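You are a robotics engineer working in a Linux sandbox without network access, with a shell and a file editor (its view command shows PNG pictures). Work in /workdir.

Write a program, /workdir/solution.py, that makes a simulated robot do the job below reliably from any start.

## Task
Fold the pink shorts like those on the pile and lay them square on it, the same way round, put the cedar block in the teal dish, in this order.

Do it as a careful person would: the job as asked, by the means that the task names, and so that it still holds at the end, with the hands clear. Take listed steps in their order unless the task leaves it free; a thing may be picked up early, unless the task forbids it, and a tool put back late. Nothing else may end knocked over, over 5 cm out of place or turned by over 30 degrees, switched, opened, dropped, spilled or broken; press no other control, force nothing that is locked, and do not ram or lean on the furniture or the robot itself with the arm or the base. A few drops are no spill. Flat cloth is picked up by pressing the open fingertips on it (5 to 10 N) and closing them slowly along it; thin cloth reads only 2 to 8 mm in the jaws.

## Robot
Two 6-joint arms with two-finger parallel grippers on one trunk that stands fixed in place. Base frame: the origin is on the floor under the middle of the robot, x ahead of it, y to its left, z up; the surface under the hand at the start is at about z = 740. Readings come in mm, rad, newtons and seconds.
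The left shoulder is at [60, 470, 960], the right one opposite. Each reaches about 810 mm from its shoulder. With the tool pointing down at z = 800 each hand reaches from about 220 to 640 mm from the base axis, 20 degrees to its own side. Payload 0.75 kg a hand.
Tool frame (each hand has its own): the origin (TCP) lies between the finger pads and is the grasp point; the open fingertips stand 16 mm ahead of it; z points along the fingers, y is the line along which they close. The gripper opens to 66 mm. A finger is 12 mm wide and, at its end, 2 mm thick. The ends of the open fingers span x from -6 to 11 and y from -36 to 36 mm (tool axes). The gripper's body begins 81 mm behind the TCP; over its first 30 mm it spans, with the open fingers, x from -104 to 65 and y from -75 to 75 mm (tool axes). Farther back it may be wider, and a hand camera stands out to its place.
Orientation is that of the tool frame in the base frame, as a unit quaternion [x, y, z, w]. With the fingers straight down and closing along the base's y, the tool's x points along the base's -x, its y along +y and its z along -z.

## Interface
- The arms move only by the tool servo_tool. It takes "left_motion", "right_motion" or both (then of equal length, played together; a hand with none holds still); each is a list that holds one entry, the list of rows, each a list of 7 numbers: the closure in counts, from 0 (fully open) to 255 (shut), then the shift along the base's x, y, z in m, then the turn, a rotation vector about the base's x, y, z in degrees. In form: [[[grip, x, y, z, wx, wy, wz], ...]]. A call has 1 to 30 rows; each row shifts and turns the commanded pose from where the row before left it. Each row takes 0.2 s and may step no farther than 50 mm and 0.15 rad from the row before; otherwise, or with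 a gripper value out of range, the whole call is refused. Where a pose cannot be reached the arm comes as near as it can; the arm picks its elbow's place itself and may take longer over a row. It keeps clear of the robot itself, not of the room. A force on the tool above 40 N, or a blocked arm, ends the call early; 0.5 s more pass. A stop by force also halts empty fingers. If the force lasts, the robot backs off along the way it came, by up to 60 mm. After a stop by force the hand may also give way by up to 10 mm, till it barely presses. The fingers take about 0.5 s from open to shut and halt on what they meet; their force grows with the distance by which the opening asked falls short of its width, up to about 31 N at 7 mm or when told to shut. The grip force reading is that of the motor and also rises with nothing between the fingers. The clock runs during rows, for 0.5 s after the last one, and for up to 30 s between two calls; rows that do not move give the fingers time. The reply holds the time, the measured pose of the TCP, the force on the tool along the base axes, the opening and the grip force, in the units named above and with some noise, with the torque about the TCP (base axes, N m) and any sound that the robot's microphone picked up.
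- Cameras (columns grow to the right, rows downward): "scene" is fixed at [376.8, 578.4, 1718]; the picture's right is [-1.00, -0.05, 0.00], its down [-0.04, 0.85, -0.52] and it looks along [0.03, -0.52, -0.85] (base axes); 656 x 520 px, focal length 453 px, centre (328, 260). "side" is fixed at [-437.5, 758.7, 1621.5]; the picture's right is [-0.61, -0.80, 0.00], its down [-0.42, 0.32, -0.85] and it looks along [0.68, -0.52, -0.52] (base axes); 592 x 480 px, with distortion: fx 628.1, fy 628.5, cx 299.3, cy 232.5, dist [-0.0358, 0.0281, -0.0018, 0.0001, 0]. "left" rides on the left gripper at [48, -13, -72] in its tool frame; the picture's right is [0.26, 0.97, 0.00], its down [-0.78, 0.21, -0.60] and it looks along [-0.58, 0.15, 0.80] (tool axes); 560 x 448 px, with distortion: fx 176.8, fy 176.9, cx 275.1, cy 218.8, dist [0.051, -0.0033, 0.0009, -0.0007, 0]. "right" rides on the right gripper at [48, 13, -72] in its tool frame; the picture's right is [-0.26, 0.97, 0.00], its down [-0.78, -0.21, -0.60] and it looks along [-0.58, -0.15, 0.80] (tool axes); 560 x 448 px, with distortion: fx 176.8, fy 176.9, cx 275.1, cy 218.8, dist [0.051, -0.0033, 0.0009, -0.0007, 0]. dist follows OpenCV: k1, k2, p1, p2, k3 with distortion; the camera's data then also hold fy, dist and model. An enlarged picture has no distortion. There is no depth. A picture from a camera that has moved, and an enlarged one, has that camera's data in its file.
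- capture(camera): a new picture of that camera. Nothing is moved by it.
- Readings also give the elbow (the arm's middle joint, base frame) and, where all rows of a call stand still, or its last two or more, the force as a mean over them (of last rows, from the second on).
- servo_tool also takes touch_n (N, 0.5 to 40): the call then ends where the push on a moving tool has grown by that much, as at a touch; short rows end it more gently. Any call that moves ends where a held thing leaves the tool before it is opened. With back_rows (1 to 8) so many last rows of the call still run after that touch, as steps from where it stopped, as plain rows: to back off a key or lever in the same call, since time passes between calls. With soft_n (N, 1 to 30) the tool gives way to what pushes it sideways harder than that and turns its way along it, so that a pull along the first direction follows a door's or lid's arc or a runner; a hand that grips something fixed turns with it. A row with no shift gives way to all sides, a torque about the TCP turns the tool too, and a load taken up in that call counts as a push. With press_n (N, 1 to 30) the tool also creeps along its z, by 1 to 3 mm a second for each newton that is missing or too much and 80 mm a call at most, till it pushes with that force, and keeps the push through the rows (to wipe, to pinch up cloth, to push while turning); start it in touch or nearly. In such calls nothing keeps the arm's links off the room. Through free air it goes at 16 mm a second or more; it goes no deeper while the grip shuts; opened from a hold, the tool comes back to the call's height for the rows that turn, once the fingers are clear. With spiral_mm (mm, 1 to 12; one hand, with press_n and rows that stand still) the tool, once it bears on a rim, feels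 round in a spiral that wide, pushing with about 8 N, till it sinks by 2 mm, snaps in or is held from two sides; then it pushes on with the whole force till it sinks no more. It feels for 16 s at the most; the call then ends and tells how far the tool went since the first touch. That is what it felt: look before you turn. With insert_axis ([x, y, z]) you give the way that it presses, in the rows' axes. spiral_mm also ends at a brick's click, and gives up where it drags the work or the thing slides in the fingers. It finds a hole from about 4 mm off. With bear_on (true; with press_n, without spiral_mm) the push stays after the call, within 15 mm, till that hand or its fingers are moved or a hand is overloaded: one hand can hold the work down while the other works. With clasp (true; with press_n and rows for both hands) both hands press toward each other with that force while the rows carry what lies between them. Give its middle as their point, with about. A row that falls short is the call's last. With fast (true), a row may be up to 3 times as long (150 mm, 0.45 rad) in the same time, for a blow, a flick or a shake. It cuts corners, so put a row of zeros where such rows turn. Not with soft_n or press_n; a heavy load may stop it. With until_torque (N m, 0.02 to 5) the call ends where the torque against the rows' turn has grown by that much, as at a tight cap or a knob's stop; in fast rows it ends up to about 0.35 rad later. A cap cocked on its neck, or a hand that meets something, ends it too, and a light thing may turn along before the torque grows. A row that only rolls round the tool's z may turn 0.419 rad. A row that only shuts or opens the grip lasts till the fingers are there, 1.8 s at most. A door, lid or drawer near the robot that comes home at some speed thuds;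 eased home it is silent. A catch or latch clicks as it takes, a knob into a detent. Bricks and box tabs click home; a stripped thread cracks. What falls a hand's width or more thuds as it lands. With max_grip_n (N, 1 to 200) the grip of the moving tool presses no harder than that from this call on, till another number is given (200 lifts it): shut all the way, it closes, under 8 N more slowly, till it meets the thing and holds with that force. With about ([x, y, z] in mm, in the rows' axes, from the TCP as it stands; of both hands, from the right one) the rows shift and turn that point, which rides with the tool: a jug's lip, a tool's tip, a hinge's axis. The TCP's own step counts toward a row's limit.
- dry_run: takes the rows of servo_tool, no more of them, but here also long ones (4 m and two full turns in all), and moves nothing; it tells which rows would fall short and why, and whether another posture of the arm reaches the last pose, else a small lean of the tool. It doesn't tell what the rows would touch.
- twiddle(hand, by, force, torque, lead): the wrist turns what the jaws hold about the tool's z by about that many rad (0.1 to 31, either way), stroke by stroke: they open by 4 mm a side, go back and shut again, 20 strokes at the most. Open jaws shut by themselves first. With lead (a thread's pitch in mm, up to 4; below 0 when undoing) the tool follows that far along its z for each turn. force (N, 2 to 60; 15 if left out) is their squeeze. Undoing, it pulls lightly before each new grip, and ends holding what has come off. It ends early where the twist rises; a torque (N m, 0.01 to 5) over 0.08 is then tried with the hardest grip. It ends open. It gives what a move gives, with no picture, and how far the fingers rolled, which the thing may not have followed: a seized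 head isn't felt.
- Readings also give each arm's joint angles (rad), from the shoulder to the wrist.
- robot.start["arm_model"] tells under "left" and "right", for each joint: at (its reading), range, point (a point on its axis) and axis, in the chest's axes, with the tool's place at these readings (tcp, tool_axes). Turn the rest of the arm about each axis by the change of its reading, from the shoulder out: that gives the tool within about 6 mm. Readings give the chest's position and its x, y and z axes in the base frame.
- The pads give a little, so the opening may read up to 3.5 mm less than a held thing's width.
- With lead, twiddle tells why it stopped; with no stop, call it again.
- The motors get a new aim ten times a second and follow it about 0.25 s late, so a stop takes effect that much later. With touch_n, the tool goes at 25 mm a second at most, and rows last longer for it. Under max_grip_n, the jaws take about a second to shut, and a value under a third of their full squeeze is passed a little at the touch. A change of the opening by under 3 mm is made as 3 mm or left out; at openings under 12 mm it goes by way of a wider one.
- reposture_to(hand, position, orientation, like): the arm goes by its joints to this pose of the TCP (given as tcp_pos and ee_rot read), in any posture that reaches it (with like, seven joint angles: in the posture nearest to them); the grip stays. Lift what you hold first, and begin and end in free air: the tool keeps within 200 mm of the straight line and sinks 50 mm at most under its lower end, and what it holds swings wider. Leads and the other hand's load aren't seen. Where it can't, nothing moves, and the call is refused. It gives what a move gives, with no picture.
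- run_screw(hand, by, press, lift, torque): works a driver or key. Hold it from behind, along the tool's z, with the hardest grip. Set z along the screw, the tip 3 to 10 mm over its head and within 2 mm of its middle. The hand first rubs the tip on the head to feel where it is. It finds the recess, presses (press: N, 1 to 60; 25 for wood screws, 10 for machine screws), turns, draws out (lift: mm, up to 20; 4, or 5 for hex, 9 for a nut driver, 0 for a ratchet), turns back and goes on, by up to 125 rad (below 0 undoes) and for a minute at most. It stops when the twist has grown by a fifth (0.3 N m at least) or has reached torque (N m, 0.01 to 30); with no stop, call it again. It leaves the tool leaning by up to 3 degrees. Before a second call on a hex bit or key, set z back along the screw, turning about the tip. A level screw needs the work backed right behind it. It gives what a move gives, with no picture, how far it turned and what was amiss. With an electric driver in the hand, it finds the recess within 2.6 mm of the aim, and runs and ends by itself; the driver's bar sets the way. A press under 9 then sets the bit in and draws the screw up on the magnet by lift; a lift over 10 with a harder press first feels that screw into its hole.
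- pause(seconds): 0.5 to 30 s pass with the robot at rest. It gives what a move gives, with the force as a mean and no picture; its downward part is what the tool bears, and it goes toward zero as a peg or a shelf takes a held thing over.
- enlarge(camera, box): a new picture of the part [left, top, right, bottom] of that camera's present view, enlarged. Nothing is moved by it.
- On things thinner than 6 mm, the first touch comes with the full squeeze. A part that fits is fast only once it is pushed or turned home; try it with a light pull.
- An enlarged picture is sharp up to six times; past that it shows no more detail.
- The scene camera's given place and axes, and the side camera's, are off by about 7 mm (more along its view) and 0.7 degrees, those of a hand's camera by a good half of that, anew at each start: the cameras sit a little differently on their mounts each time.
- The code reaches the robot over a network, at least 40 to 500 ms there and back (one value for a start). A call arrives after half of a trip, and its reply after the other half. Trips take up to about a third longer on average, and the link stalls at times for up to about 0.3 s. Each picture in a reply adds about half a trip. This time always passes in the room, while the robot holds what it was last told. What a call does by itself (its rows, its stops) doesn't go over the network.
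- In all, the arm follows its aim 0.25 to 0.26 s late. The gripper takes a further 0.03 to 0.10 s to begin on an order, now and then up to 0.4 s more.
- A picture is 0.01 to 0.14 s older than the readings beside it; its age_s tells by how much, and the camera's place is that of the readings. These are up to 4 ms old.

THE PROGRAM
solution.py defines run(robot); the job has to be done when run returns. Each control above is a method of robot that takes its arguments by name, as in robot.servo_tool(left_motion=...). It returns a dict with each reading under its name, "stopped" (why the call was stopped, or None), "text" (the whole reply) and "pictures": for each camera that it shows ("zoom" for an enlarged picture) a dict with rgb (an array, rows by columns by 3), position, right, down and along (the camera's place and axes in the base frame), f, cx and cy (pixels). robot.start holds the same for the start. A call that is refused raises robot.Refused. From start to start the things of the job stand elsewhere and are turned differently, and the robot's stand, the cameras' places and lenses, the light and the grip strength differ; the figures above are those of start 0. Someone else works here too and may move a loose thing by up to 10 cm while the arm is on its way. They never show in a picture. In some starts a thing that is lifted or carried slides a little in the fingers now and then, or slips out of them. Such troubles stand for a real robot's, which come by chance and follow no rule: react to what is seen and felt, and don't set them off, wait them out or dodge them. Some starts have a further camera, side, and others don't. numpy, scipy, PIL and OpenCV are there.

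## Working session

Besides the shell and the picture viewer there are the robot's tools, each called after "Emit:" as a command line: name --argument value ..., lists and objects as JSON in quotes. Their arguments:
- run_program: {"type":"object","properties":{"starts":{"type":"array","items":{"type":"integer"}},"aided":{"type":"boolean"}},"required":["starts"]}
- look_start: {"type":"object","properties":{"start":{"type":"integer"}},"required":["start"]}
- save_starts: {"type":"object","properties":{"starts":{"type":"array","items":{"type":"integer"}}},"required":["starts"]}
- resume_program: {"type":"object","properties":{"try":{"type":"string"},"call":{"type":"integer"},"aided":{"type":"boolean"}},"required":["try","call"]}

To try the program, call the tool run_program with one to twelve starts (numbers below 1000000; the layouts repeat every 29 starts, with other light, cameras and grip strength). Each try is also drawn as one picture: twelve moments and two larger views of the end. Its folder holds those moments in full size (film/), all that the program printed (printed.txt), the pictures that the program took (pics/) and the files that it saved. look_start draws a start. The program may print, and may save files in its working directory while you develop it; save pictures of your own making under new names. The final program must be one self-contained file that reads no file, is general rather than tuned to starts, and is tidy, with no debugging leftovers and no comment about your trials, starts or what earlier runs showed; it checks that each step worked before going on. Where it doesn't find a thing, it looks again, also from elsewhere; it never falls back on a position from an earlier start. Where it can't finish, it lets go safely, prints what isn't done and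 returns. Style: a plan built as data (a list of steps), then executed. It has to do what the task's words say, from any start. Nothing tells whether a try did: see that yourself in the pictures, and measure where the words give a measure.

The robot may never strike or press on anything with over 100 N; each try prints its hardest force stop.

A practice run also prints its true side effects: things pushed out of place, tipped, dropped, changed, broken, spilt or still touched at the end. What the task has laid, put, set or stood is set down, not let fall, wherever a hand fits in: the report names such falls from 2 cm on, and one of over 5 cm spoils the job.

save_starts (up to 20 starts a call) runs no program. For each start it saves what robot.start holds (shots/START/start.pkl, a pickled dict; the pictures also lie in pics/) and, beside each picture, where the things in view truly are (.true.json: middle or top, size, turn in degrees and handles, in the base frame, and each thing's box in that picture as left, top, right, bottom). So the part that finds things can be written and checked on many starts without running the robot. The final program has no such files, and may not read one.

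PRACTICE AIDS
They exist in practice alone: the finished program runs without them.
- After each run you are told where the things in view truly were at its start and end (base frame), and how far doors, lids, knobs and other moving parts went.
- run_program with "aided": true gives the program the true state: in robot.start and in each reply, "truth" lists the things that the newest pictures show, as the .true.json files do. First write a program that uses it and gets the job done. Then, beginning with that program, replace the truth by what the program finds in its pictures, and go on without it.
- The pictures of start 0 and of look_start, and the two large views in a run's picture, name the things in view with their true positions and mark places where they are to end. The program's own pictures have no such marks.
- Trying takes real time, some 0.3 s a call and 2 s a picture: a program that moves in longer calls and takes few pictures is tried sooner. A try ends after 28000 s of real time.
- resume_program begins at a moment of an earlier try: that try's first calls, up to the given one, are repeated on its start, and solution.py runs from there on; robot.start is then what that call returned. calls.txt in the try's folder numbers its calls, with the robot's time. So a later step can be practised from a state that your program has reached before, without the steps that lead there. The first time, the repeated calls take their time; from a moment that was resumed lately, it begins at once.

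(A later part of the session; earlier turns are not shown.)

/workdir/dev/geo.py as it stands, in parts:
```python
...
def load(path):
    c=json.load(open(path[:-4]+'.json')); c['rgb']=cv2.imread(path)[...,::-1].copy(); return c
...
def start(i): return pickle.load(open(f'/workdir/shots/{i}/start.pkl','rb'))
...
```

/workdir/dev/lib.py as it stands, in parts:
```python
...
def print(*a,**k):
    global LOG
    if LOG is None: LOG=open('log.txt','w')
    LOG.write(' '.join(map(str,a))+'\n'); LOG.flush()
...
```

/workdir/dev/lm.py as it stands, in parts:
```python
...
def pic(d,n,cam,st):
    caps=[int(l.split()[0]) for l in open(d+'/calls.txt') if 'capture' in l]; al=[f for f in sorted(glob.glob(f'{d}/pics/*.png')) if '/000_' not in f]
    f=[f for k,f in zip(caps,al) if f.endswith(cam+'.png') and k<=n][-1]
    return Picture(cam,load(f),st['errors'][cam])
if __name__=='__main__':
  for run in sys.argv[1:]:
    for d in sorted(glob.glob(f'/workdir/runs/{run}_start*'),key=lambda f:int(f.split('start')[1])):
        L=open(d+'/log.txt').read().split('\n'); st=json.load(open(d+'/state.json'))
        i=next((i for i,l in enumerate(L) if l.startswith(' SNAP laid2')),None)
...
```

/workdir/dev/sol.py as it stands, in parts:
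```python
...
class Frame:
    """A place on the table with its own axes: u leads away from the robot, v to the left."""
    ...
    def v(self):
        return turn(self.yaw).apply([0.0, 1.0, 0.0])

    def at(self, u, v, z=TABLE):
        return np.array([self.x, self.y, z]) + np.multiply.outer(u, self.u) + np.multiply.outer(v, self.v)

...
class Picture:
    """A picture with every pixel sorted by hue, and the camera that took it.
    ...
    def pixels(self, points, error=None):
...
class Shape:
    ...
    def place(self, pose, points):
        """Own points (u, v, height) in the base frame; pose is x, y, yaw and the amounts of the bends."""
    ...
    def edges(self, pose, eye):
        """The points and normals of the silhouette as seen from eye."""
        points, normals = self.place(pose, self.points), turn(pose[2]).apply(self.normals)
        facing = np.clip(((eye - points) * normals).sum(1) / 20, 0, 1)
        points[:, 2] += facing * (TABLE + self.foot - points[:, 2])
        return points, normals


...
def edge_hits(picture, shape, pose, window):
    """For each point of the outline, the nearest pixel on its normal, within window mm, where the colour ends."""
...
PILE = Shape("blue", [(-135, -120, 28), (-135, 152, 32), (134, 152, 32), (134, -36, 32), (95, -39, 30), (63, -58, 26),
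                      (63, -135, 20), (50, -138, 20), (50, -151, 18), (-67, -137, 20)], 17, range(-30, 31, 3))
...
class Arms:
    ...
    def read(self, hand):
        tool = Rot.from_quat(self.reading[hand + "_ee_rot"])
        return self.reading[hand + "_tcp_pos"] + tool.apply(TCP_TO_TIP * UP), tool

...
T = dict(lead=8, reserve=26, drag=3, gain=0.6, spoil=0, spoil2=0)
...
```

View /workdir/dev/v.png

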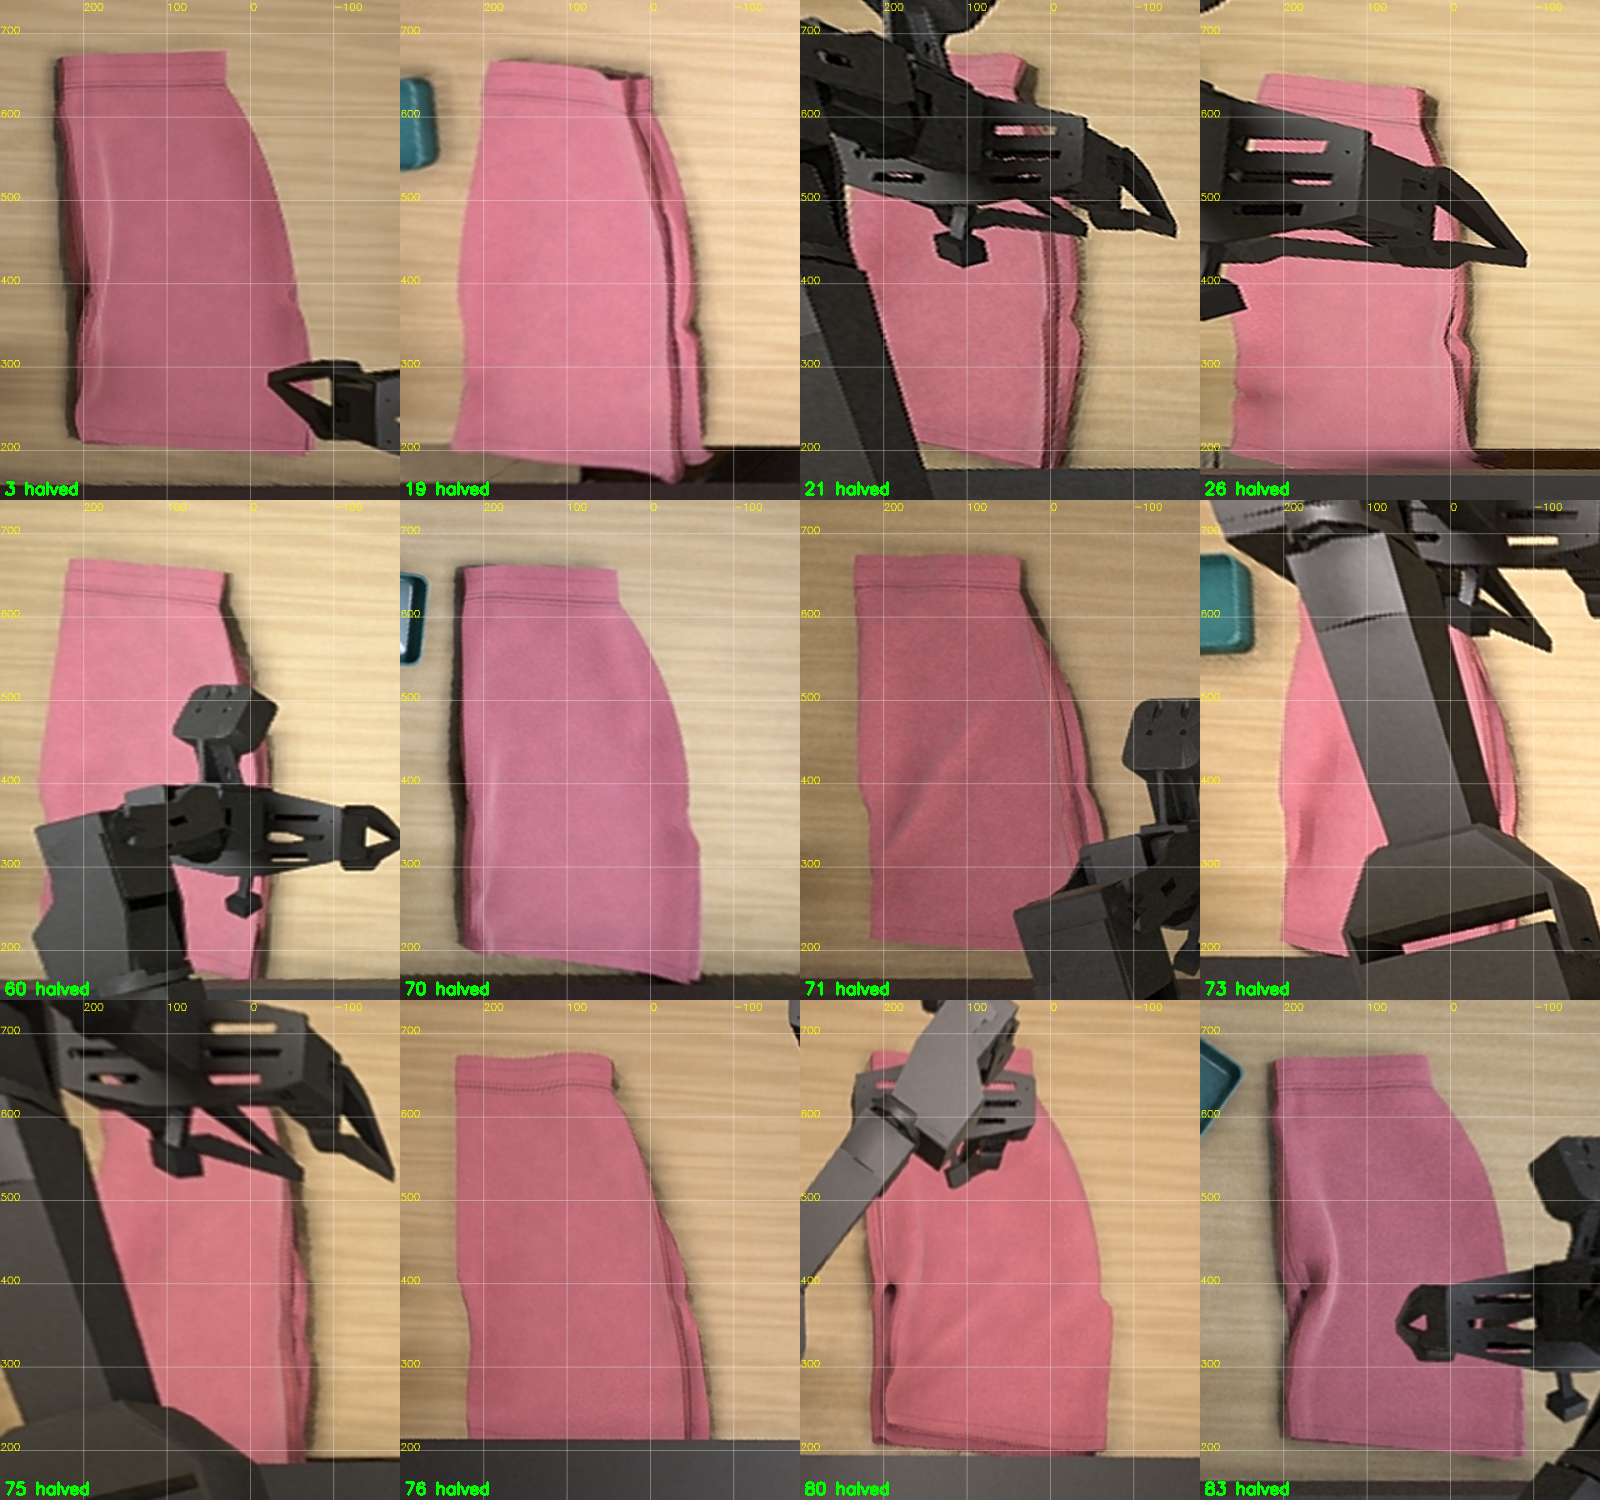

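```bash
cd /workdir; cat dev/lm.py; cat > dev/fitv.py <<'E'
"""fitv.py RUN SHAPE INDEX cams cols width [starts]: the pictures of the INDEXth FIND of SHAPE, rectified, with the logged outline"""
import sys,glob,json,re,cv2,numpy as np
sys.path.insert(0,'/workdir/dev')
import sol; from geo import load
def finds(d,name):
    """[(pose, {cam: Picture with the logged error})]"""
    L=open(d+'/log.txt').read().split('\n'); st=json.load(open(d+'/state.json'))
    caps=[int(l.split()[0]) for l in open(d+'/calls.txt') if 'capture' in l or 'enlarge' in l]; al=[f for f in sorted(glob.glob(f'{d}/pics/*.png')) if '/000_' not in f]; files=dict(zip(caps,al))
    out=[]; n=0
    for l in L:
        if l[:1].isdigit(): n=int(l.split()[0])
        elif l.startswith(' SNAP'): n=int(l.split()[2])
        elif l.startswith(' n: off'): n+=2
        elif l.startswith(' FIND'):
            hands=re.findall(r' ([lr])(\[[^]]*\])off',l); k=len(hands)+sum(c in st['errors'] for c in('scene','side')); P={}
            for i in range(n+1,n+k+1):
                if i in files:
                    cam=files[i][:-4].split('_')[-1]; P[cam]=(files[i],np.array(st['errors'][cam]),np.array(json.loads(dict(hands).get(cam[0],'[0,0,0,0,0,0]'))))
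            n+=k
            if l.split()[1]==name: out.append((np.array(json.loads(l.split()[2])),P))
    return out
def picture(cam,e,fitted=True): 
    p=load(e[0]); P=sol.Picture(cam,p,e[1]+fitted*e[2]); P.rgb=p['rgb']; return P
if __name__=='__main__':
    run,name,idx,cams,cols,W=sys.argv[1:7]; cols,W=int(cols),int(W); shape=getattr(sol,name); ims=[]
    for d in sorted(glob.glob(f'/workdir/runs/{run}_start*'),key=lambda f:int(f.split('start')[1])):
        s=d.split('start')[1]
        if sys.argv[7:] and s not in sys.argv[7:]: continue
        F=finds(d,name)
        for i in map(int,idx.split(',')):
          pose,P=F[i]
          for cam in cams.split(','):
            if cam not in P: ims.append(np.zeros((W,W,3),np.uint8)); continue
            p=picture(cam,P[cam]); pts=shape.place(pose,shape.corners); c=(pts.min(0)+pts.max(0))/2; h=max(np.ptp(pts[:,:2],axis=0).max()/2*1.2,90); k=2*h/W
            U,V=np.meshgrid(c[0]+h-k*np.arange(W),c[1]+h-k*np.arange(W),indexing='ij'); uv=p.pixels(sol.Frame(0,0,0).at(U,V,shape.top-4)).astype(np.float32)
            im=cv2.remap(p.rgb,uv[...,0],uv[...,1],cv2.INTER_CUBIC)
            cv2.polylines(im,[np.round(np.c_[c[1]+h-pts[:,1],c[0]+h-pts[:,0]]/k).astype(np.int32)],True,(0,255,0),1)
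            cv2.putText(im,f'{s} {cam} {i}',(4,W-6),0,0.55,(0,255,0),2); ims.append(im)
    while len(ims)%cols: ims.append(ims[0]*0)
    cv2.imwrite('/workdir/dev/v.png',np.vstack([np.hstack(ims[i:i+cols]) for i in range(0,len(ims),cols)])[...,::-1])
E
grep -H "FIND HALVED" runs/026_start{83,73,19}/log.txt | cut -c1-200; python3 dev/fitv.py 026 HALVED -1 left,right,scene,side 4 380 83 73 19
```

```text
import sys,glob,json,numpy as np
sys.path.insert(0,'/workdir/dev')
from geo import *
import sol
from sol import *
def pic(d,n,cam,st):
    caps=[int(l.split()[0]) for l in open(d+'/calls.txt') if 'capture' in l]; al=[f for f in sorted(glob.glob(f'{d}/pics/*.png')) if '/000_' not in f]
    f=[f for k,f in zip(caps,al) if f.endswith(cam+'.png') and k<=n][-1]
    return Picture(cam,load(f),st['errors'][cam])
if __name__=='__main__':
  for run in sys.argv[1:]:
    for d in sorted(glob.glob(f'/workdir/runs/{run}_start*'),key=lambda f:int(f.split('start')[1])):
        L=open(d+'/log.txt').read().split('\n'); st=json.load(open(d+'/state.json'))
        i=next((i for i,l in enumerate(L) if l.startswith(' SNAP laid2')),None)
        if i is None: continue
        n=int(L[i].split()[2]); t=np.array(json.loads(L[i+1].split()[3])); tp=L[i+1].split()[-2:]
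        pile=Frame(*json.loads([l for l in L[:i] if l.startswith(' FIND PILE')][-1].split()[2]))
        tf=Frame(*json.loads(tp[0]),float(tp[1])); q=pile.local(tf.at(t[:,0]-139,t[:,1]+158.5)).round()
        P=pic(d,n,'scene',st); left=pile.local(P.place)[1]>0
        s=np.arange(-15,16,5); side=Frame(pile.x,pile.y,pile.yaw-90); z=776 if left else 796
        le=[pink_extent([P],pile,u+s,np.arange(60,220,1.),z) for u in (-10,50,110)]
        wa=[pink_extent([P],side,-v+s,np.arange(60,220,1.),790) for v in (110,55,0)]
        he=[pink_extent([P],pile,u+s,-np.arange(60,220,1.),778) for u in (-20,25)]
        hu=pink_extent([P],side,95+s,np.arange(-20,160,1.),778)
        print(run,d.split('start')[1],'L' if left else 'R','left',le,'S',q[4],t[4,2],'waist',wa,'W',q[2],q[3],'hem',he,hu,'H',q[0],q[1])
runs/026_start83/log.txt: FIND HALVED [671.2,224.0,-0.3,-7.3,-3.6]  0.89 0.85 l[-0.1,0.1,-0.0,-2.1,-0.8,1.8]off[0,4,-3]
runs/026_start83/log.txt: FIND HALVED [700.7,204.3,-5.5,14.8,-22.2]  0.75 0.88 l[0.1,-1.1,-0.4,-2.6,-0.4,4.5]off[2,-5,-3] r[-0.3,0.9,0.4,3.3,2.4,-1.7]off[-6,2,-4]
runs/026_start73/log.txt: FIND HALVED [663.8,183.5,-6.1,-8.7,-9.1]  0.81 0.72 l[-0.1,0.2,-0.1,0.4,1.0,0.2]off[-3,7,0]
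runs/026_start73/log.txt: FIND HALVED [681.8,184.9,-6.5,-16.6,-15.2]  0.79 0.9 l[-0.7,-0.2,-0.4,-1.2,0.9,-0.7]off[5,2,-1] r[-0.4,0.2,0.1,3.5,2.4,8.4]off[3,-2,3]
runs/026_start19/log.txt: FIND HALVED [672.3,194.9,-8.0,-4.7,-9.7]  0.84 0.76 l[-0.2,-0.2,0.1,-1.4,-0.5,1.0]off[-6,4,5]
runs/026_start19/log.txt: FIND HALVED [671.0,195.8,-7.9,-5.2,10.4]  0.67 0.68 l[-1.4,-0.5,1.7,1.1,7.0,2.3]off[9,4,9] r[1.0,-0.9,-0.2,-3.1,-3.7,-1.5]off[1,-7,4]
```

View /workdir/dev/v.png

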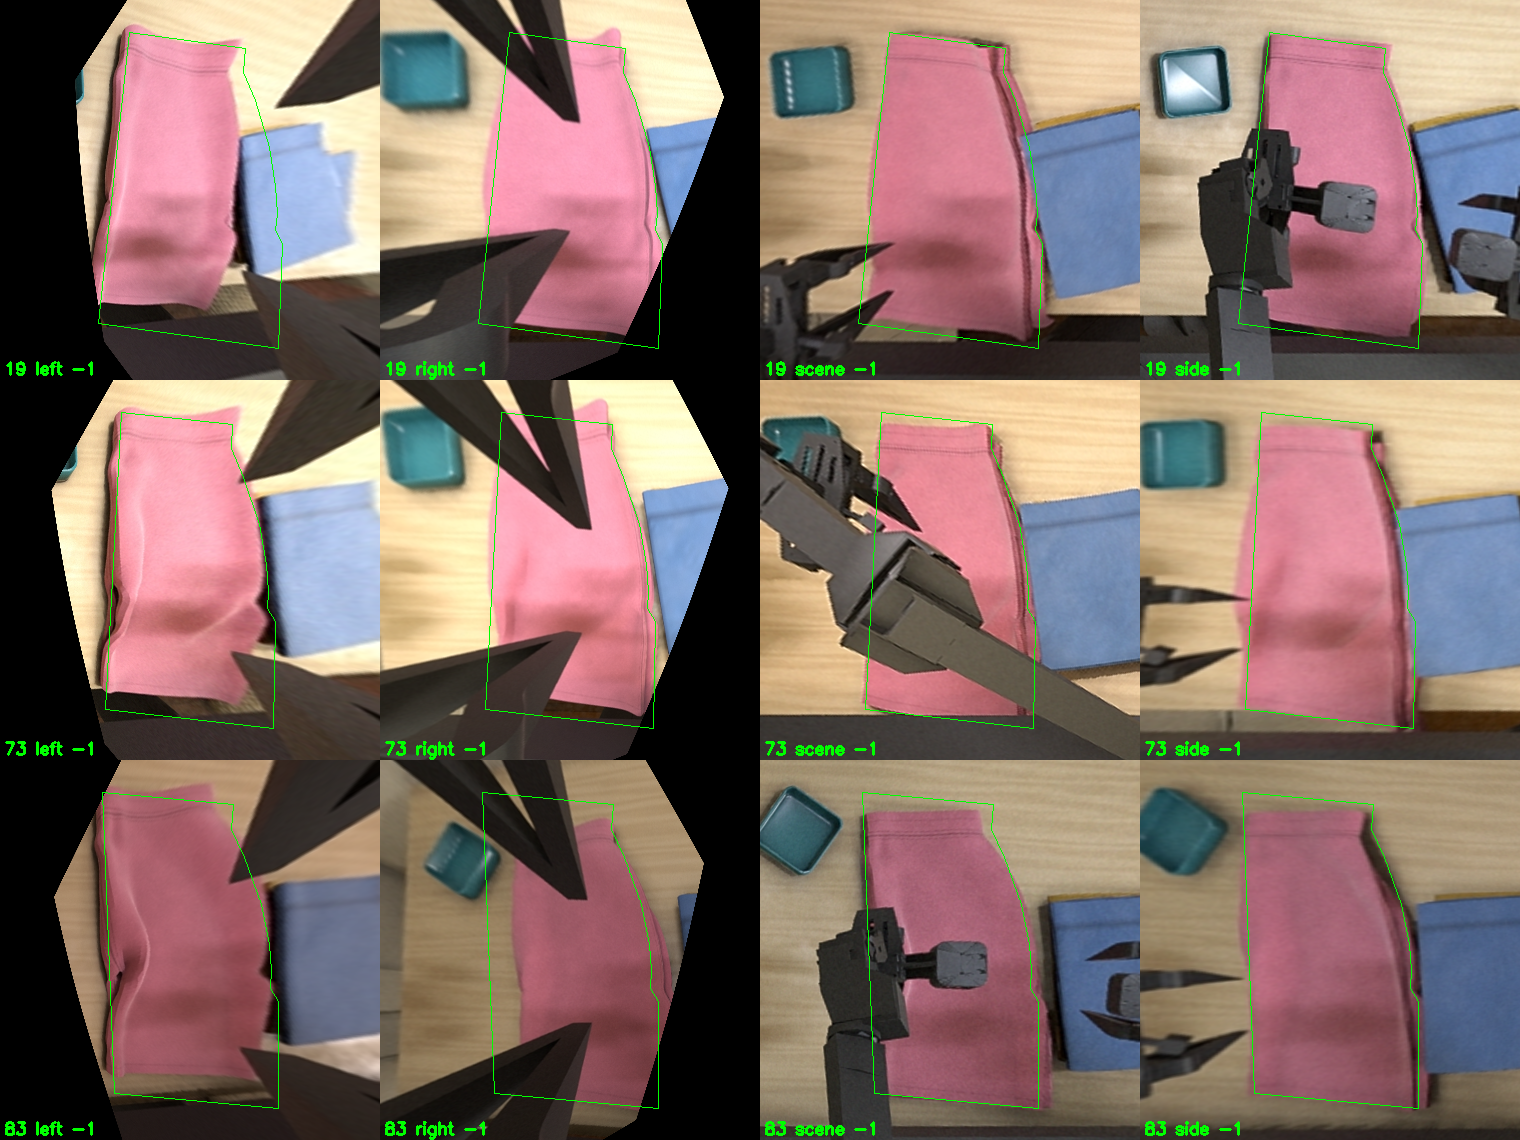

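```bash
cd /workdir; for d in runs/026_start*; do echo -n "${d##*start} "; grep "FIND PILE" $d/log.txt | tail -1 | cut -c11-200; done; python3 dev/fitv.py 026 PILE -1 left,right,scene,side 4 330 83 73 19
```

```text
19  [407.2,-212.7,12.5] err[1.2,1.3,-1.5] 0.77 0.91 l[-2.1,-0.6,-1.0,-2.0,6.5,-2.5]off[2,9,11] r[2.4,-0.4,0.4,-2.5,-5.4,-3.8]off[2,-10,5]
21  [386.9,-203.1,4.8] err[-0.1,4.9,0.8] 0.8 0.97 l[1.2,-1.5,-1.1,-7.4,-4.4,0.2]off[0,0,-3] r[0.4,0.6,0.4,4.2,1.2,-5.5]off[-2,-4,3]
26  [419.9,-188.9,10.4] err[1.9,2.1,-0.6] 0.82 0.99 l[0.4,-1.0,-0.5,-3.8,1.9,-4.4]off[0,11,6] r[2.1,-0.1,0.2,-0.3,-5.3,-4.3]off[1,-5,4]
3  [405.7,-217.6,6.5] err[-8.3,1.4,-0.5] 0.88 0.98 l[-0.2,-0.2,0.4,-1.2,7.0,-4.0]off[3,5,12] r[-0.1,-0.6,-0.2,0.1,1.6,-0.2]off[-1,2,-4]
60  [398.2,-194.7,9.8] err[-4.8,3.3,-0.2] 0.79 0.97 l[1.1,-1.7,-0.3,-6.2,0.9,-6.7]off[-4,6,0] r[2.5,0.2,0.2,1.1,-8.1,0.2]off[0,-6,-12]
70  [418.3,-199.4,9.8] err[-1.7,-3.4,-0.2] 0.88 0.97 l[-0.0,0.4,0.6,1.7,3.2,-0.6]off[-1,-2,6] r[1.0,-1.1,-0.2,-4.7,-1.9,-3.3]off[5,-1,0]
71  [365.1,-231.5,5.5] err[-4.9,-4.5,-0.5] 0.7 0.93 l[0.1,-0.1,-0.3,-2.1,0.7,-0.7]off[-6,3,3] r[-1.5,-0.8,0.2,-3.8,3.2,3.9]off[4,6,-1]
73  [414.5,-249.7,7.9] err[-0.5,-9.7,-1.1] 0.75 0.88 l[-0.8,-1.7,-0.7,-6.7,3.3,-1.3]off[-3,0,3] r[-1.0,0.7,0.5,4.1,2.2,6.7]off[2,-1,5]
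75  [416.7,-226.4,10.1] err[-6.3,4.6,1.1] 0.81 0.86 l[0.4,-1.0,-0.6,-4.9,-3.1,0.4]off[0,3,-3] r[1.0,0.9,0.2,4.8,-0.8,1.3]off[-4,1,-8]
76  [418.5,-212.5,7.5] err[-4.5,0.5,-0.5] 0.82 0.98 l[0.2,0.9,0.2,2.3,-0.7,0.8]off[2,4,3] r[0.8,-0.4,0.2,1.5,-0.3,-0.5]off[-2,4,-5]
80  [403.7,-239.0,3.5] err[-9.3,-1.0,-0.5] 0.74 0.76 l[0.5,-0.8,-0.5,-3.9,-2.9,0.0]off[1,2,-7] r[-0.2,-0.2,-0.4,-1.6,-0.8,1.7]off[3,-3,-1]
83  [398.7,-242.0,3.8] err[-6.3,-2.0,-0.2] 0.69 0.88 l[-0.3,-0.1,-0.1,-0.4,1.0,0.1]off[6,0,-1] r[-0.2,-0.2,-0.3,-1.3,-1.1,2.0]off[0,-1,-8]
```

View /workdir/dev/v.png

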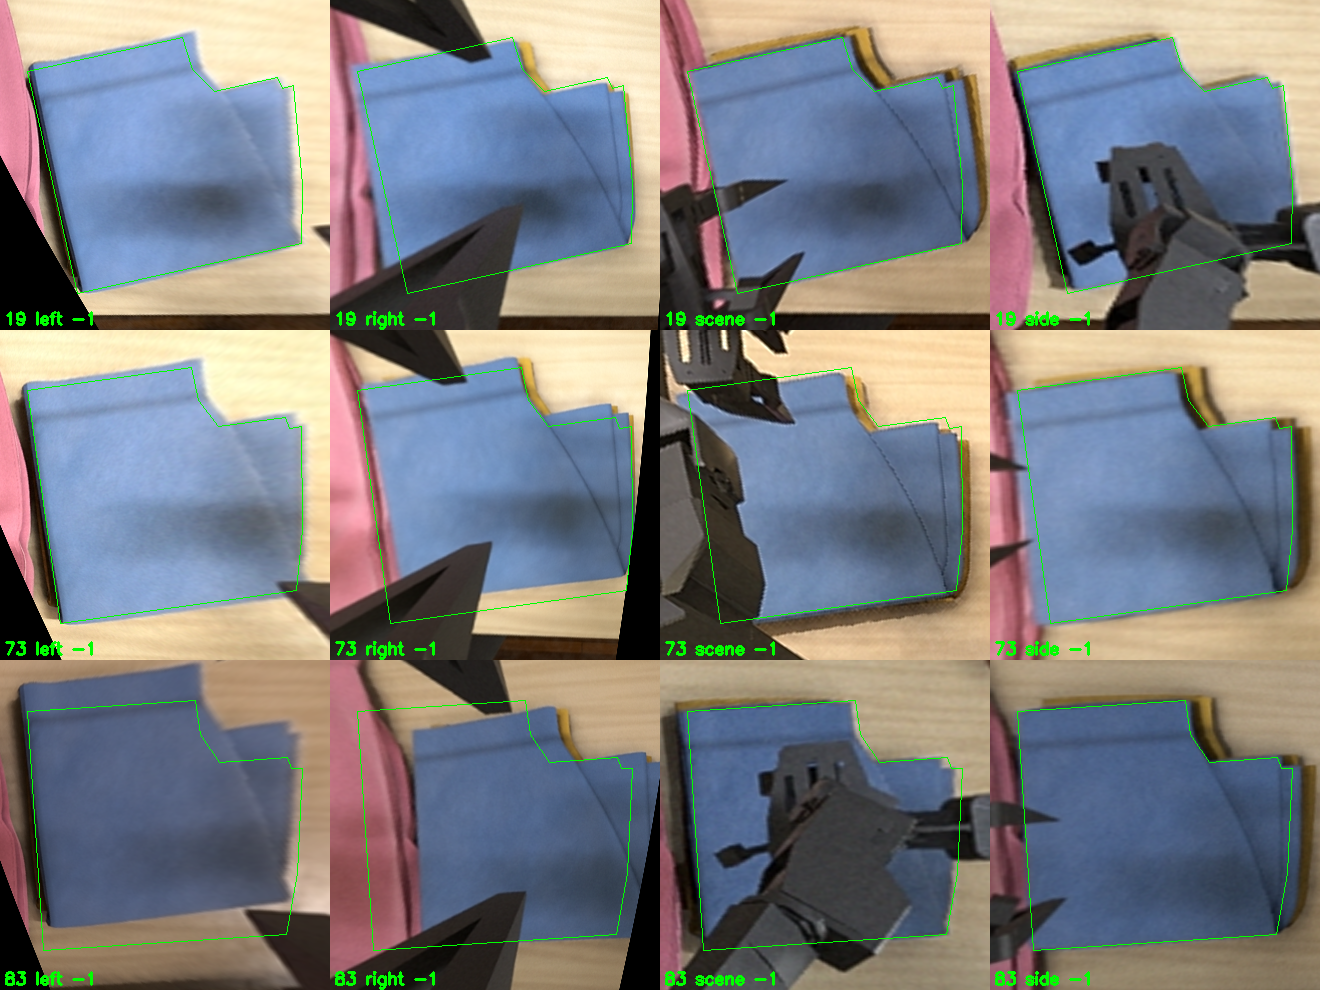

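```bash
cd /workdir; grep -H " CAL" runs/026_start*/log.txt | sed 's/runs.026_start//; s/.log.txt//' | cut -c1-230; python3 - <<'E'
import pickle,json
s=pickle.load(open('/workdir/shots/0/start.pkl','rb')); print(json.dumps(s['arm_model']['left'])[:1500])
E
head -c 900 runs/026_start83/calls.txt; ls runs/026_start83/pics | head -8; cat runs/026_start83/pics/$(ls runs/026_start83/pics | grep left.json | sed -n 3p)
```

```text
19: CAL [720.1,-65.8,-0.2] [2,-6] left[4.3,0.5,-0.7,6.6,7.0,-7.1] right[-3.0,0.0,-1.5,1.6,-1.6,-5.9] scene[0.2,-0.6,-0.3,-2.7,8.1,-8.1] side[0.1,-0.3,-0.3,-2.5,-1.4,-5.3] [[-7,6,0],[0,1,0]]
21: CAL [664.7,47.0,0.5] [-3,7] left[-1.4,3.5,0.4,4.7,1.2,0.7] right[1.0,-3.1,2.7,1.4,0.4,0.8] scene[-0.1,-0.1,0.2,0.2,2.4,-4.9] side[-0.1,0.0,-0.3,0.6,-1.7,0.3] [[1,11,0],[-2,-3,0]]
26: CAL [721.1,-8.8,-0.2] [3,1] left[1.2,0.5,0.9,7.9,3.7,-7.0] right[-1.6,0.5,-3.9,-0.8,4.5,-1.7] scene[0.4,0.3,-0.0,1.6,-3.7,-7.6] side[0.4,0.0,0.2,0.5,0.1,-2.6] [[-5,8,0],[5,-2,0]]
3: CAL [658.4,93.5,-0.1] [-10,4] left[-1.0,2.7,-4.5,0.3,1.1,-4.1] right[-0.3,1.7,-2.2,0.1,-3.5,4.8] scene[0.7,0.2,-0.0,1.0,3.6,-6.0] side[0.6,0.2,0.4,0.4,3.7,-6.3] [[-1,4,0],[1,2,0]]
60: CAL [659.9,-5.5,0.2] [-8,4] left[0.3,0.4,3.4,6.7,-1.3,0.3] right[-1.8,-2.1,-0.8,1.4,-2.0,6.1] scene[0.5,-0.2,0.4,0.5,1.4,-15.7] side[0.0,-0.1,-0.2,0.5,2.4,-4.7] [[-3,7,0],[4,-4,0]]
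70: CAL [666.2,-12.6,0.2] [-2,-3] left[-1.3,-0.3,0.1,-4.4,0.1,0.3] right[-2.2,0.4,0.9,1.2,-0.2,2.6] scene[0.1,0.3,-0.3,3.4,0.7,-5.9] side[-0.1,-0.2,0.6,-1.6,3.8,0.1] [[3,-4,0],[5,1,0]]
71: CAL [662.6,37.6,0.1] [-5,-2] left[2.4,-2.0,0.1,0.7,4.7,-3.6] right[0.5,1.4,2.5,-1.0,-0.5,0.5] scene[-0.6,-0.2,-0.1,-0.3,2.0,-2.9] side[-0.3,0.3,0.1,1.7,2.0,-2.2] [[-1,-3,0],[0,2,0]]
73: CAL [713.8,-59.1,0.0] [-4,1] left[1.9,1.6,-0.2,4.2,1.1,-0.4] right[3.5,0.3,-1.6,-7.2,5.0,-10.3] scene[0.0,0.3,0.2,-0.1,-3.3,3.6] side[0.2,-0.1,0.2,1.1,0.9,-1.5] [[-4,6,0],[-9,-5,0]]
75: CAL [712.0,-51.9,0.5] [-6,8] left[1.3,3.2,-2.1,3.1,2.2,-1.9] right[-0.3,-1.1,-0.6,-0.0,-2.2,5.9] scene[-0.6,0.0,0.3,-1.1,0.5,-1.1] side[-0.0,0.0,-0.1,1.2,-0.1,-2.6] [[-4,8,0],[2,-3,0]]
76: CAL [665.6,-9.8,-0.1] [-2,0] left[-0.8,-1.2,-2.3,2.0,1.6,-5.0] right[-1.3,-1.1,1.1,3.3,-0.5,7.2] scene[-0.3,-0.0,0.8,0.5,0.4,-1.0] side[0.3,0.4,-0.5,1.3,-1.0,3.9] [[0,-1,0],[6,0,0]]
80: CAL [660.7,88.3,-0.2] [-7,-2] left[2.4,1.7,0.5,4.6,1.4,0.7] right[1.7,0.3,4.0,-3.1,0.2,-2.1] scene[-0.2,-0.1,-0.1,0.1,0.1,3.0] side[0.2,-0.2,-0.0,-0.6,-0.9,0.3] [[-4,7,0],[-4,-1,0]]
83: CAL [660.2,-12.5,0.1] [-8,-3] left[1.6,2.1,1.4,2.1,2.1,1.7] right[3.4,2.2,3.7,-3.0,0.9,5.1] scene[0.1,0.3,-0.6,1.6,1.0,2.5] side[0.3,-0.1,0.0,-3.2,0.8,4.0] [[-1,6,0],[-1,2,0]]
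{"at": [0.69639, 0.08395, 0.0, 1.61303, 0.00017, 1.46224, 0.69377], "range": [[-3.05433, 3.05433], [-1.81514, 1.22173], [0.0, 0.0], [0.03491, 3.10669], [-3.05433, 3.05433], [-1.8326, 2.19911], [-3.05433, 3.05433]], "point": [[60.0, 470.0, -48.0], [60.0, 470.0, 0.0], [60.0, 470.0, 0.0], [124.8, 415.8, 294.0], [277.0, 288.5, 268.8], [353.1, 224.9, 256.2], [351.7, 226.1, 151.5]], "axis": [[0.0, 0.0, -1.0], [0.6414, 0.7672, 0.0], [0.0, 0.0, 0.0], [0.6414, 0.7672, 0.0], [-0.7611, 0.6364, 0.1257], [0.6414, 0.7672, -0.0001], [0.0135, -0.0111, 0.9998]], "slides": [false, false, false, false, false, false, false], "tcp": [350.5, 227.1, 56.5], "tool_axes": [[-0.9999, 0.0017, 0.0127], [0.0018, 0.9999, 0.0111], [-0.0127, 0.0111, -0.9999]]}
1 1.4 s servo_tool
2 1.5 s capture
3 1.8 s capture
4 2.0 s capture
5 2.2 s capture
6 4.3 s servo_tool
7 4.4 s capture
8 4.6 s capture
9 4.8 s capture
10 7.3 s servo_tool
11 8.5 s servo_tool
12 9.7 s servo_tool
13 10.5 s servo_tool
14 12.6 s servo_tool
15 13.6 s servo_tool
16 15.5 s servo_tool
17 15.6 s capture
18 15.9 s capture
19 16.1 s capture
20 16.4 s capture
21 19.6 s servo_tool
22 20.8 s servo_tool
23 22.0 s servo_tool
24 22.8 s servo_tool
25 24.1 s servo_tool
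26 25.1 s servo_tool
27 27.1 s servo_tool
28 27.2 s capture
29 27.4 s capture
30 27.7 s capture
31 28.0 s capture
32 31.6 s servo_tool
33 32.8 s servo_tool
34 33.5 s servo_tool
35 33.6 s capture
36 33.8 s capture
37 39.4 s servo_tool
38 39.5 s capture
39 39.6 s capture
40 42.0 s servo_tool
41 42.0 s capture
42 42.2 s capture
43 42.4 s capture
44 42.8 s capture
45 43.0 s capture
46 43.2 s capture
47 46.9 s servo_tool
48 47.0 s000_left.json
000_left.png
000_right.json
000_right.png
000_scene.json
000_scene.png
000_side.json
000_side.png
{"position": [281.0, 196.1, 1147.8], "right": [-0.2586, 0.9652, -0.0398], "down": [0.7564, 0.2279, 0.6132], "along": [0.6009, 0.1284, -0.7889], "f": 176.8, "cx": 275.1, "cy": 218.8, "fy": 176.9, "dist": [0.051, -0.0033, 0.0009, -0.0007, 0], "model": "radial", "age_s": 0.027}
```

```bash
cd /workdir; cat > dev/post.py <<'E'
import sys,glob,json,re,numpy as np,pickle
sys.path.insert(0,'/workdir/dev')
import sol; from sol import *; from fitv import finds,picture; from geo import load
from multiprocessing import Pool
def camfit(p,shape,pose,e0):
    e=np.array(e0,float)
    for w in (70,45,30,18,10,6):
        p.error=e; found,pix,out,scale=edge_hits(p,shape,pose,w); pts=shape.edges(pose,p.place)[0][found]
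        def f(x):
            m=((p.pixels(pts,x)-pix)*out).sum(1)/np.hypot(1,scale*w/5); return np.r_[x[:3]/4,x[3:]/6,0.4*np.sign(m)*np.sqrt(np.log1p(m*m))]
        e=least_squares(f,e,max_nfev=20).x
    p.error=e; return e,edge_hits(p,shape,pose,3)[0].mean()
def work(d):
    F=finds(d,'PILE'); L=open(d+'/log.txt').read(); out=[]
    fs=sorted(glob.glob(d+'/pics/*.png')); 
    for cam in HANDS:
        c=load([f for f in fs if f.endswith(cam+'.png') and '/000_' not in f][0]); A0=np.array([c['right'],c['down'],c['along']]).T
        pose,P=F[-1]; e0=P[cam][1]; p=picture(cam,P[cam]); 
        base=p.axes.T@A0@e0[:3]
        r=max((camfit(p,PILE,pose,e) for e in (e0,np.r_[base,0,0,0],np.zeros(6))),key=lambda r:r[1])
        out.append((d,cam,A0,np.array(c['position']),e0,p.axes,p.place,r[0],r[1],P[cam][1]+P[cam][2]))
    return out
if __name__=='__main__':
    R=sum(Pool(8).map(work,sorted(glob.glob('/workdir/runs/02[56]_start*'))),[]); pickle.dump(R,open('/workdir/dev/post.pkl','wb'))
    np.set_printoptions(suppress=True,precision=1,linewidth=200)
    for d,cam,A0,p0,e0,A,p,e,sh,used in R:
        if '026' in d: print(d[-7:],cam[0],'base0',A0@e0[:3],'base1',A@e[:3],'cam0',e0[:3],'cam1',e[:3],round(sh,2))
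    for name,f in (('camera-fixed',lambda r:r[7][:3]-r[4][:3]),('base-fixed',lambda r:r[5]@r[7][:3]-r[2]@r[4][:3]),('zero',lambda r:r[7][:3]),('used',lambda r:r[7][:3]-r[9][:3])):
        for cam in HANDS: D=np.array([f(r) for r in R if r[1]==cam]); print(name,cam,D.mean(0),D.std(0),np.sqrt((D**2).sum(1).mean()).round(1))
E
python3 dev/post.py
```

```text
start19 l base0 [-1.2  4.2  0.9] base1 [0.3 2.8 0.3] cam0 [ 4.3  0.5 -0.7] cam1 [ 1.3 -0.1 -2.5] 0.71
start19 r base0 [-1.6 -2.7  1.2] base1 [-1.1 -1.2  0.7] cam0 [-3.   0.  -1.5] cam1 [ 1.1 -0.7 -1.3] 0.61
start21 l base0 [ 3.3 -0.6  1.7] base1 [ 2.9 -0.8  0.3] cam0 [-1.4  3.5  0.4] cam1 [2.5 1.3 1. ] 0.71
start21 r base0 [-0.6  1.1 -4. ] base1 [-1.6  0.4 -3.8] cam0 [ 1.  -3.1  2.7] cam1 [ 1.6 -2.2  3.2] 0.7
start26 l base0 [ 0.6  1.4 -0.4] base1 [ 1.7  0.3 -0.8] cam0 [1.2 0.5 0.9] cam1 [ 1.8 -0.3  0.5] 0.69
start26 r base0 [-2.2 -1.   3.4] base1 [-1.9 -1.5  3.3] cam0 [-1.6  0.5 -3.9] cam1 [ 1.9  0.4 -3.6] 0.63
_start3 l base0 [-0.2 -1.2  5.2] base1 [-1.2  1.5  3.5] cam0 [-1.   2.7 -4.5] cam1 [-1.2  2.6 -2.8] 0.63
_start3 r base0 [-0.1 -0.3  2.8] base1 [ 0.2 -1.6  2.6] cam0 [-0.3  1.7 -2.2] cam1 [-0.4  0.3 -3. ] 0.64
start60 l base0 [ 2.1  0.9 -2.5] base1 [ 2. -2. -3.] cam0 [0.3 0.4 3.4] cam1 [ 1.8 -1.6  3.3] 0.71
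start60 r base0 [-2.5 -1.2 -0.5] base1 [-3.3 -0.9 -0.5] cam0 [-1.8 -2.1 -0.8] cam1 [ 3.2 -1.3 -0.1] 0.68
start70 l base0 [ 0.2 -1.3 -0.3] base1 [ 0.9 -2.1 -1.2] cam0 [-1.3 -0.3  0.1] cam1 [ 0.2 -0.3  2.6] 0.62
start70 r base0 [ 0.2 -2.3 -0.4] base1 [ 0.4 -1.4 -1.1] cam0 [-2.2  0.4  0.9] cam1 [-0.5 -1.8  0.1] 0.68
start71 l base0 [-2.1  2.  -1.2] base1 [-2.  -0.8 -0.2] cam0 [ 2.4 -2.   0.1] cam1 [-2.  -0.5  0.2] 0.65
start71 r base0 [ 2.7 -0.2 -1.1] base1 [ 2.5 -0.1 -2.8] cam0 [0.5 1.4 2.5] cam1 [-2.4 -1.6  2.4] 0.66
start73 l base0 [0.6 2.2 1.1] base1 [ 0.2  1.3 -0. ] cam0 [ 1.9  1.6 -0.2] cam1 [ 0.6 -0.3 -1.2] 0.42
start73 r base0 [0.2 3.6 1.3] base1 [ 0.7  2.6 -0.4] cam0 [ 3.5  0.3 -1.6] cam1 [-0.4  1.8  2. ] 0.64
start75 l base0 [1.  1.6 3.6] base1 [0.4 4.2 2.9] cam0 [ 1.3  3.2 -2.1] cam1 [ 1.1  1.8 -4.7] 0.69
start75 r base0 [-1.3  0.  -0.2] base1 [-2.   0.1  0.9] cam0 [-0.3 -1.1 -0.6] cam1 [ 2.   0.5 -0.7] 0.68
start76 l base0 [-2.  -1.4  1.1] base1 [-2.4 -1.5  1.3] cam0 [-0.8 -1.2 -2.3] cam1 [-2.9  1.1  0.2] 0.68
start76 r base0 [-0.6 -1.2 -1.6] base1 [-0.2 -0.8 -2.1] cam0 [-1.3 -1.1  1.1] cam1 [ 0.1 -1.9  1.3] 0.71
start80 l base0 [1.  2.8 0.6] base1 [ 1.3  1.6 -0.3] cam0 [2.4 1.7 0.5] cam1 [ 1.7 -0.3 -1.1] 0.63
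start80 r base0 [ 2.9  0.9 -3. ] base1 [ 3.6 -0.4 -3.6] cam0 [1.7 0.3 4. ] cam1 [-3.5 -2.2  3. ] 0.57
start83 l base0 [2.1 2.2 0.1] base1 [ 2.1  0.6 -2.2] cam0 [1.6 2.1 1.4] cam1 [ 2.6 -1.6  0.5] 0.58
start83 r base0 [ 4.7  2.2 -1.8] base1 [ 6.1  1.9 -3.8] cam0 [3.4 2.2 3.7] cam1 [-5.6 -0.4  4.9] 0.59
camera-fixed left [-0.3 -0.5  0.4] [2.4 1.6 1.5] 3.4
camera-fixed right [ 0.1 -0.9  0.1] [3.5 1.5 1. ] 4.1
base-fixed left [-0.  -0.3 -0.7] [1.2 1.6 0.9] 2.3
base-fixed right [-0.  -0.2 -0.5] [0.6 0.8 0.8] 1.4
zero left [ 0.1  0.2 -0.2] [1.9 1.2 2.1] 3.1
zero right [-0.1 -0.6  0. ] [2.1 1.4 2.5] 3.6
used left [-0.2 -0.2  0.5] [2.  1.1 1.2] 2.7
used right [-0.3 -0.6  0. ] [2.6 1.  0.8] 3.0
```

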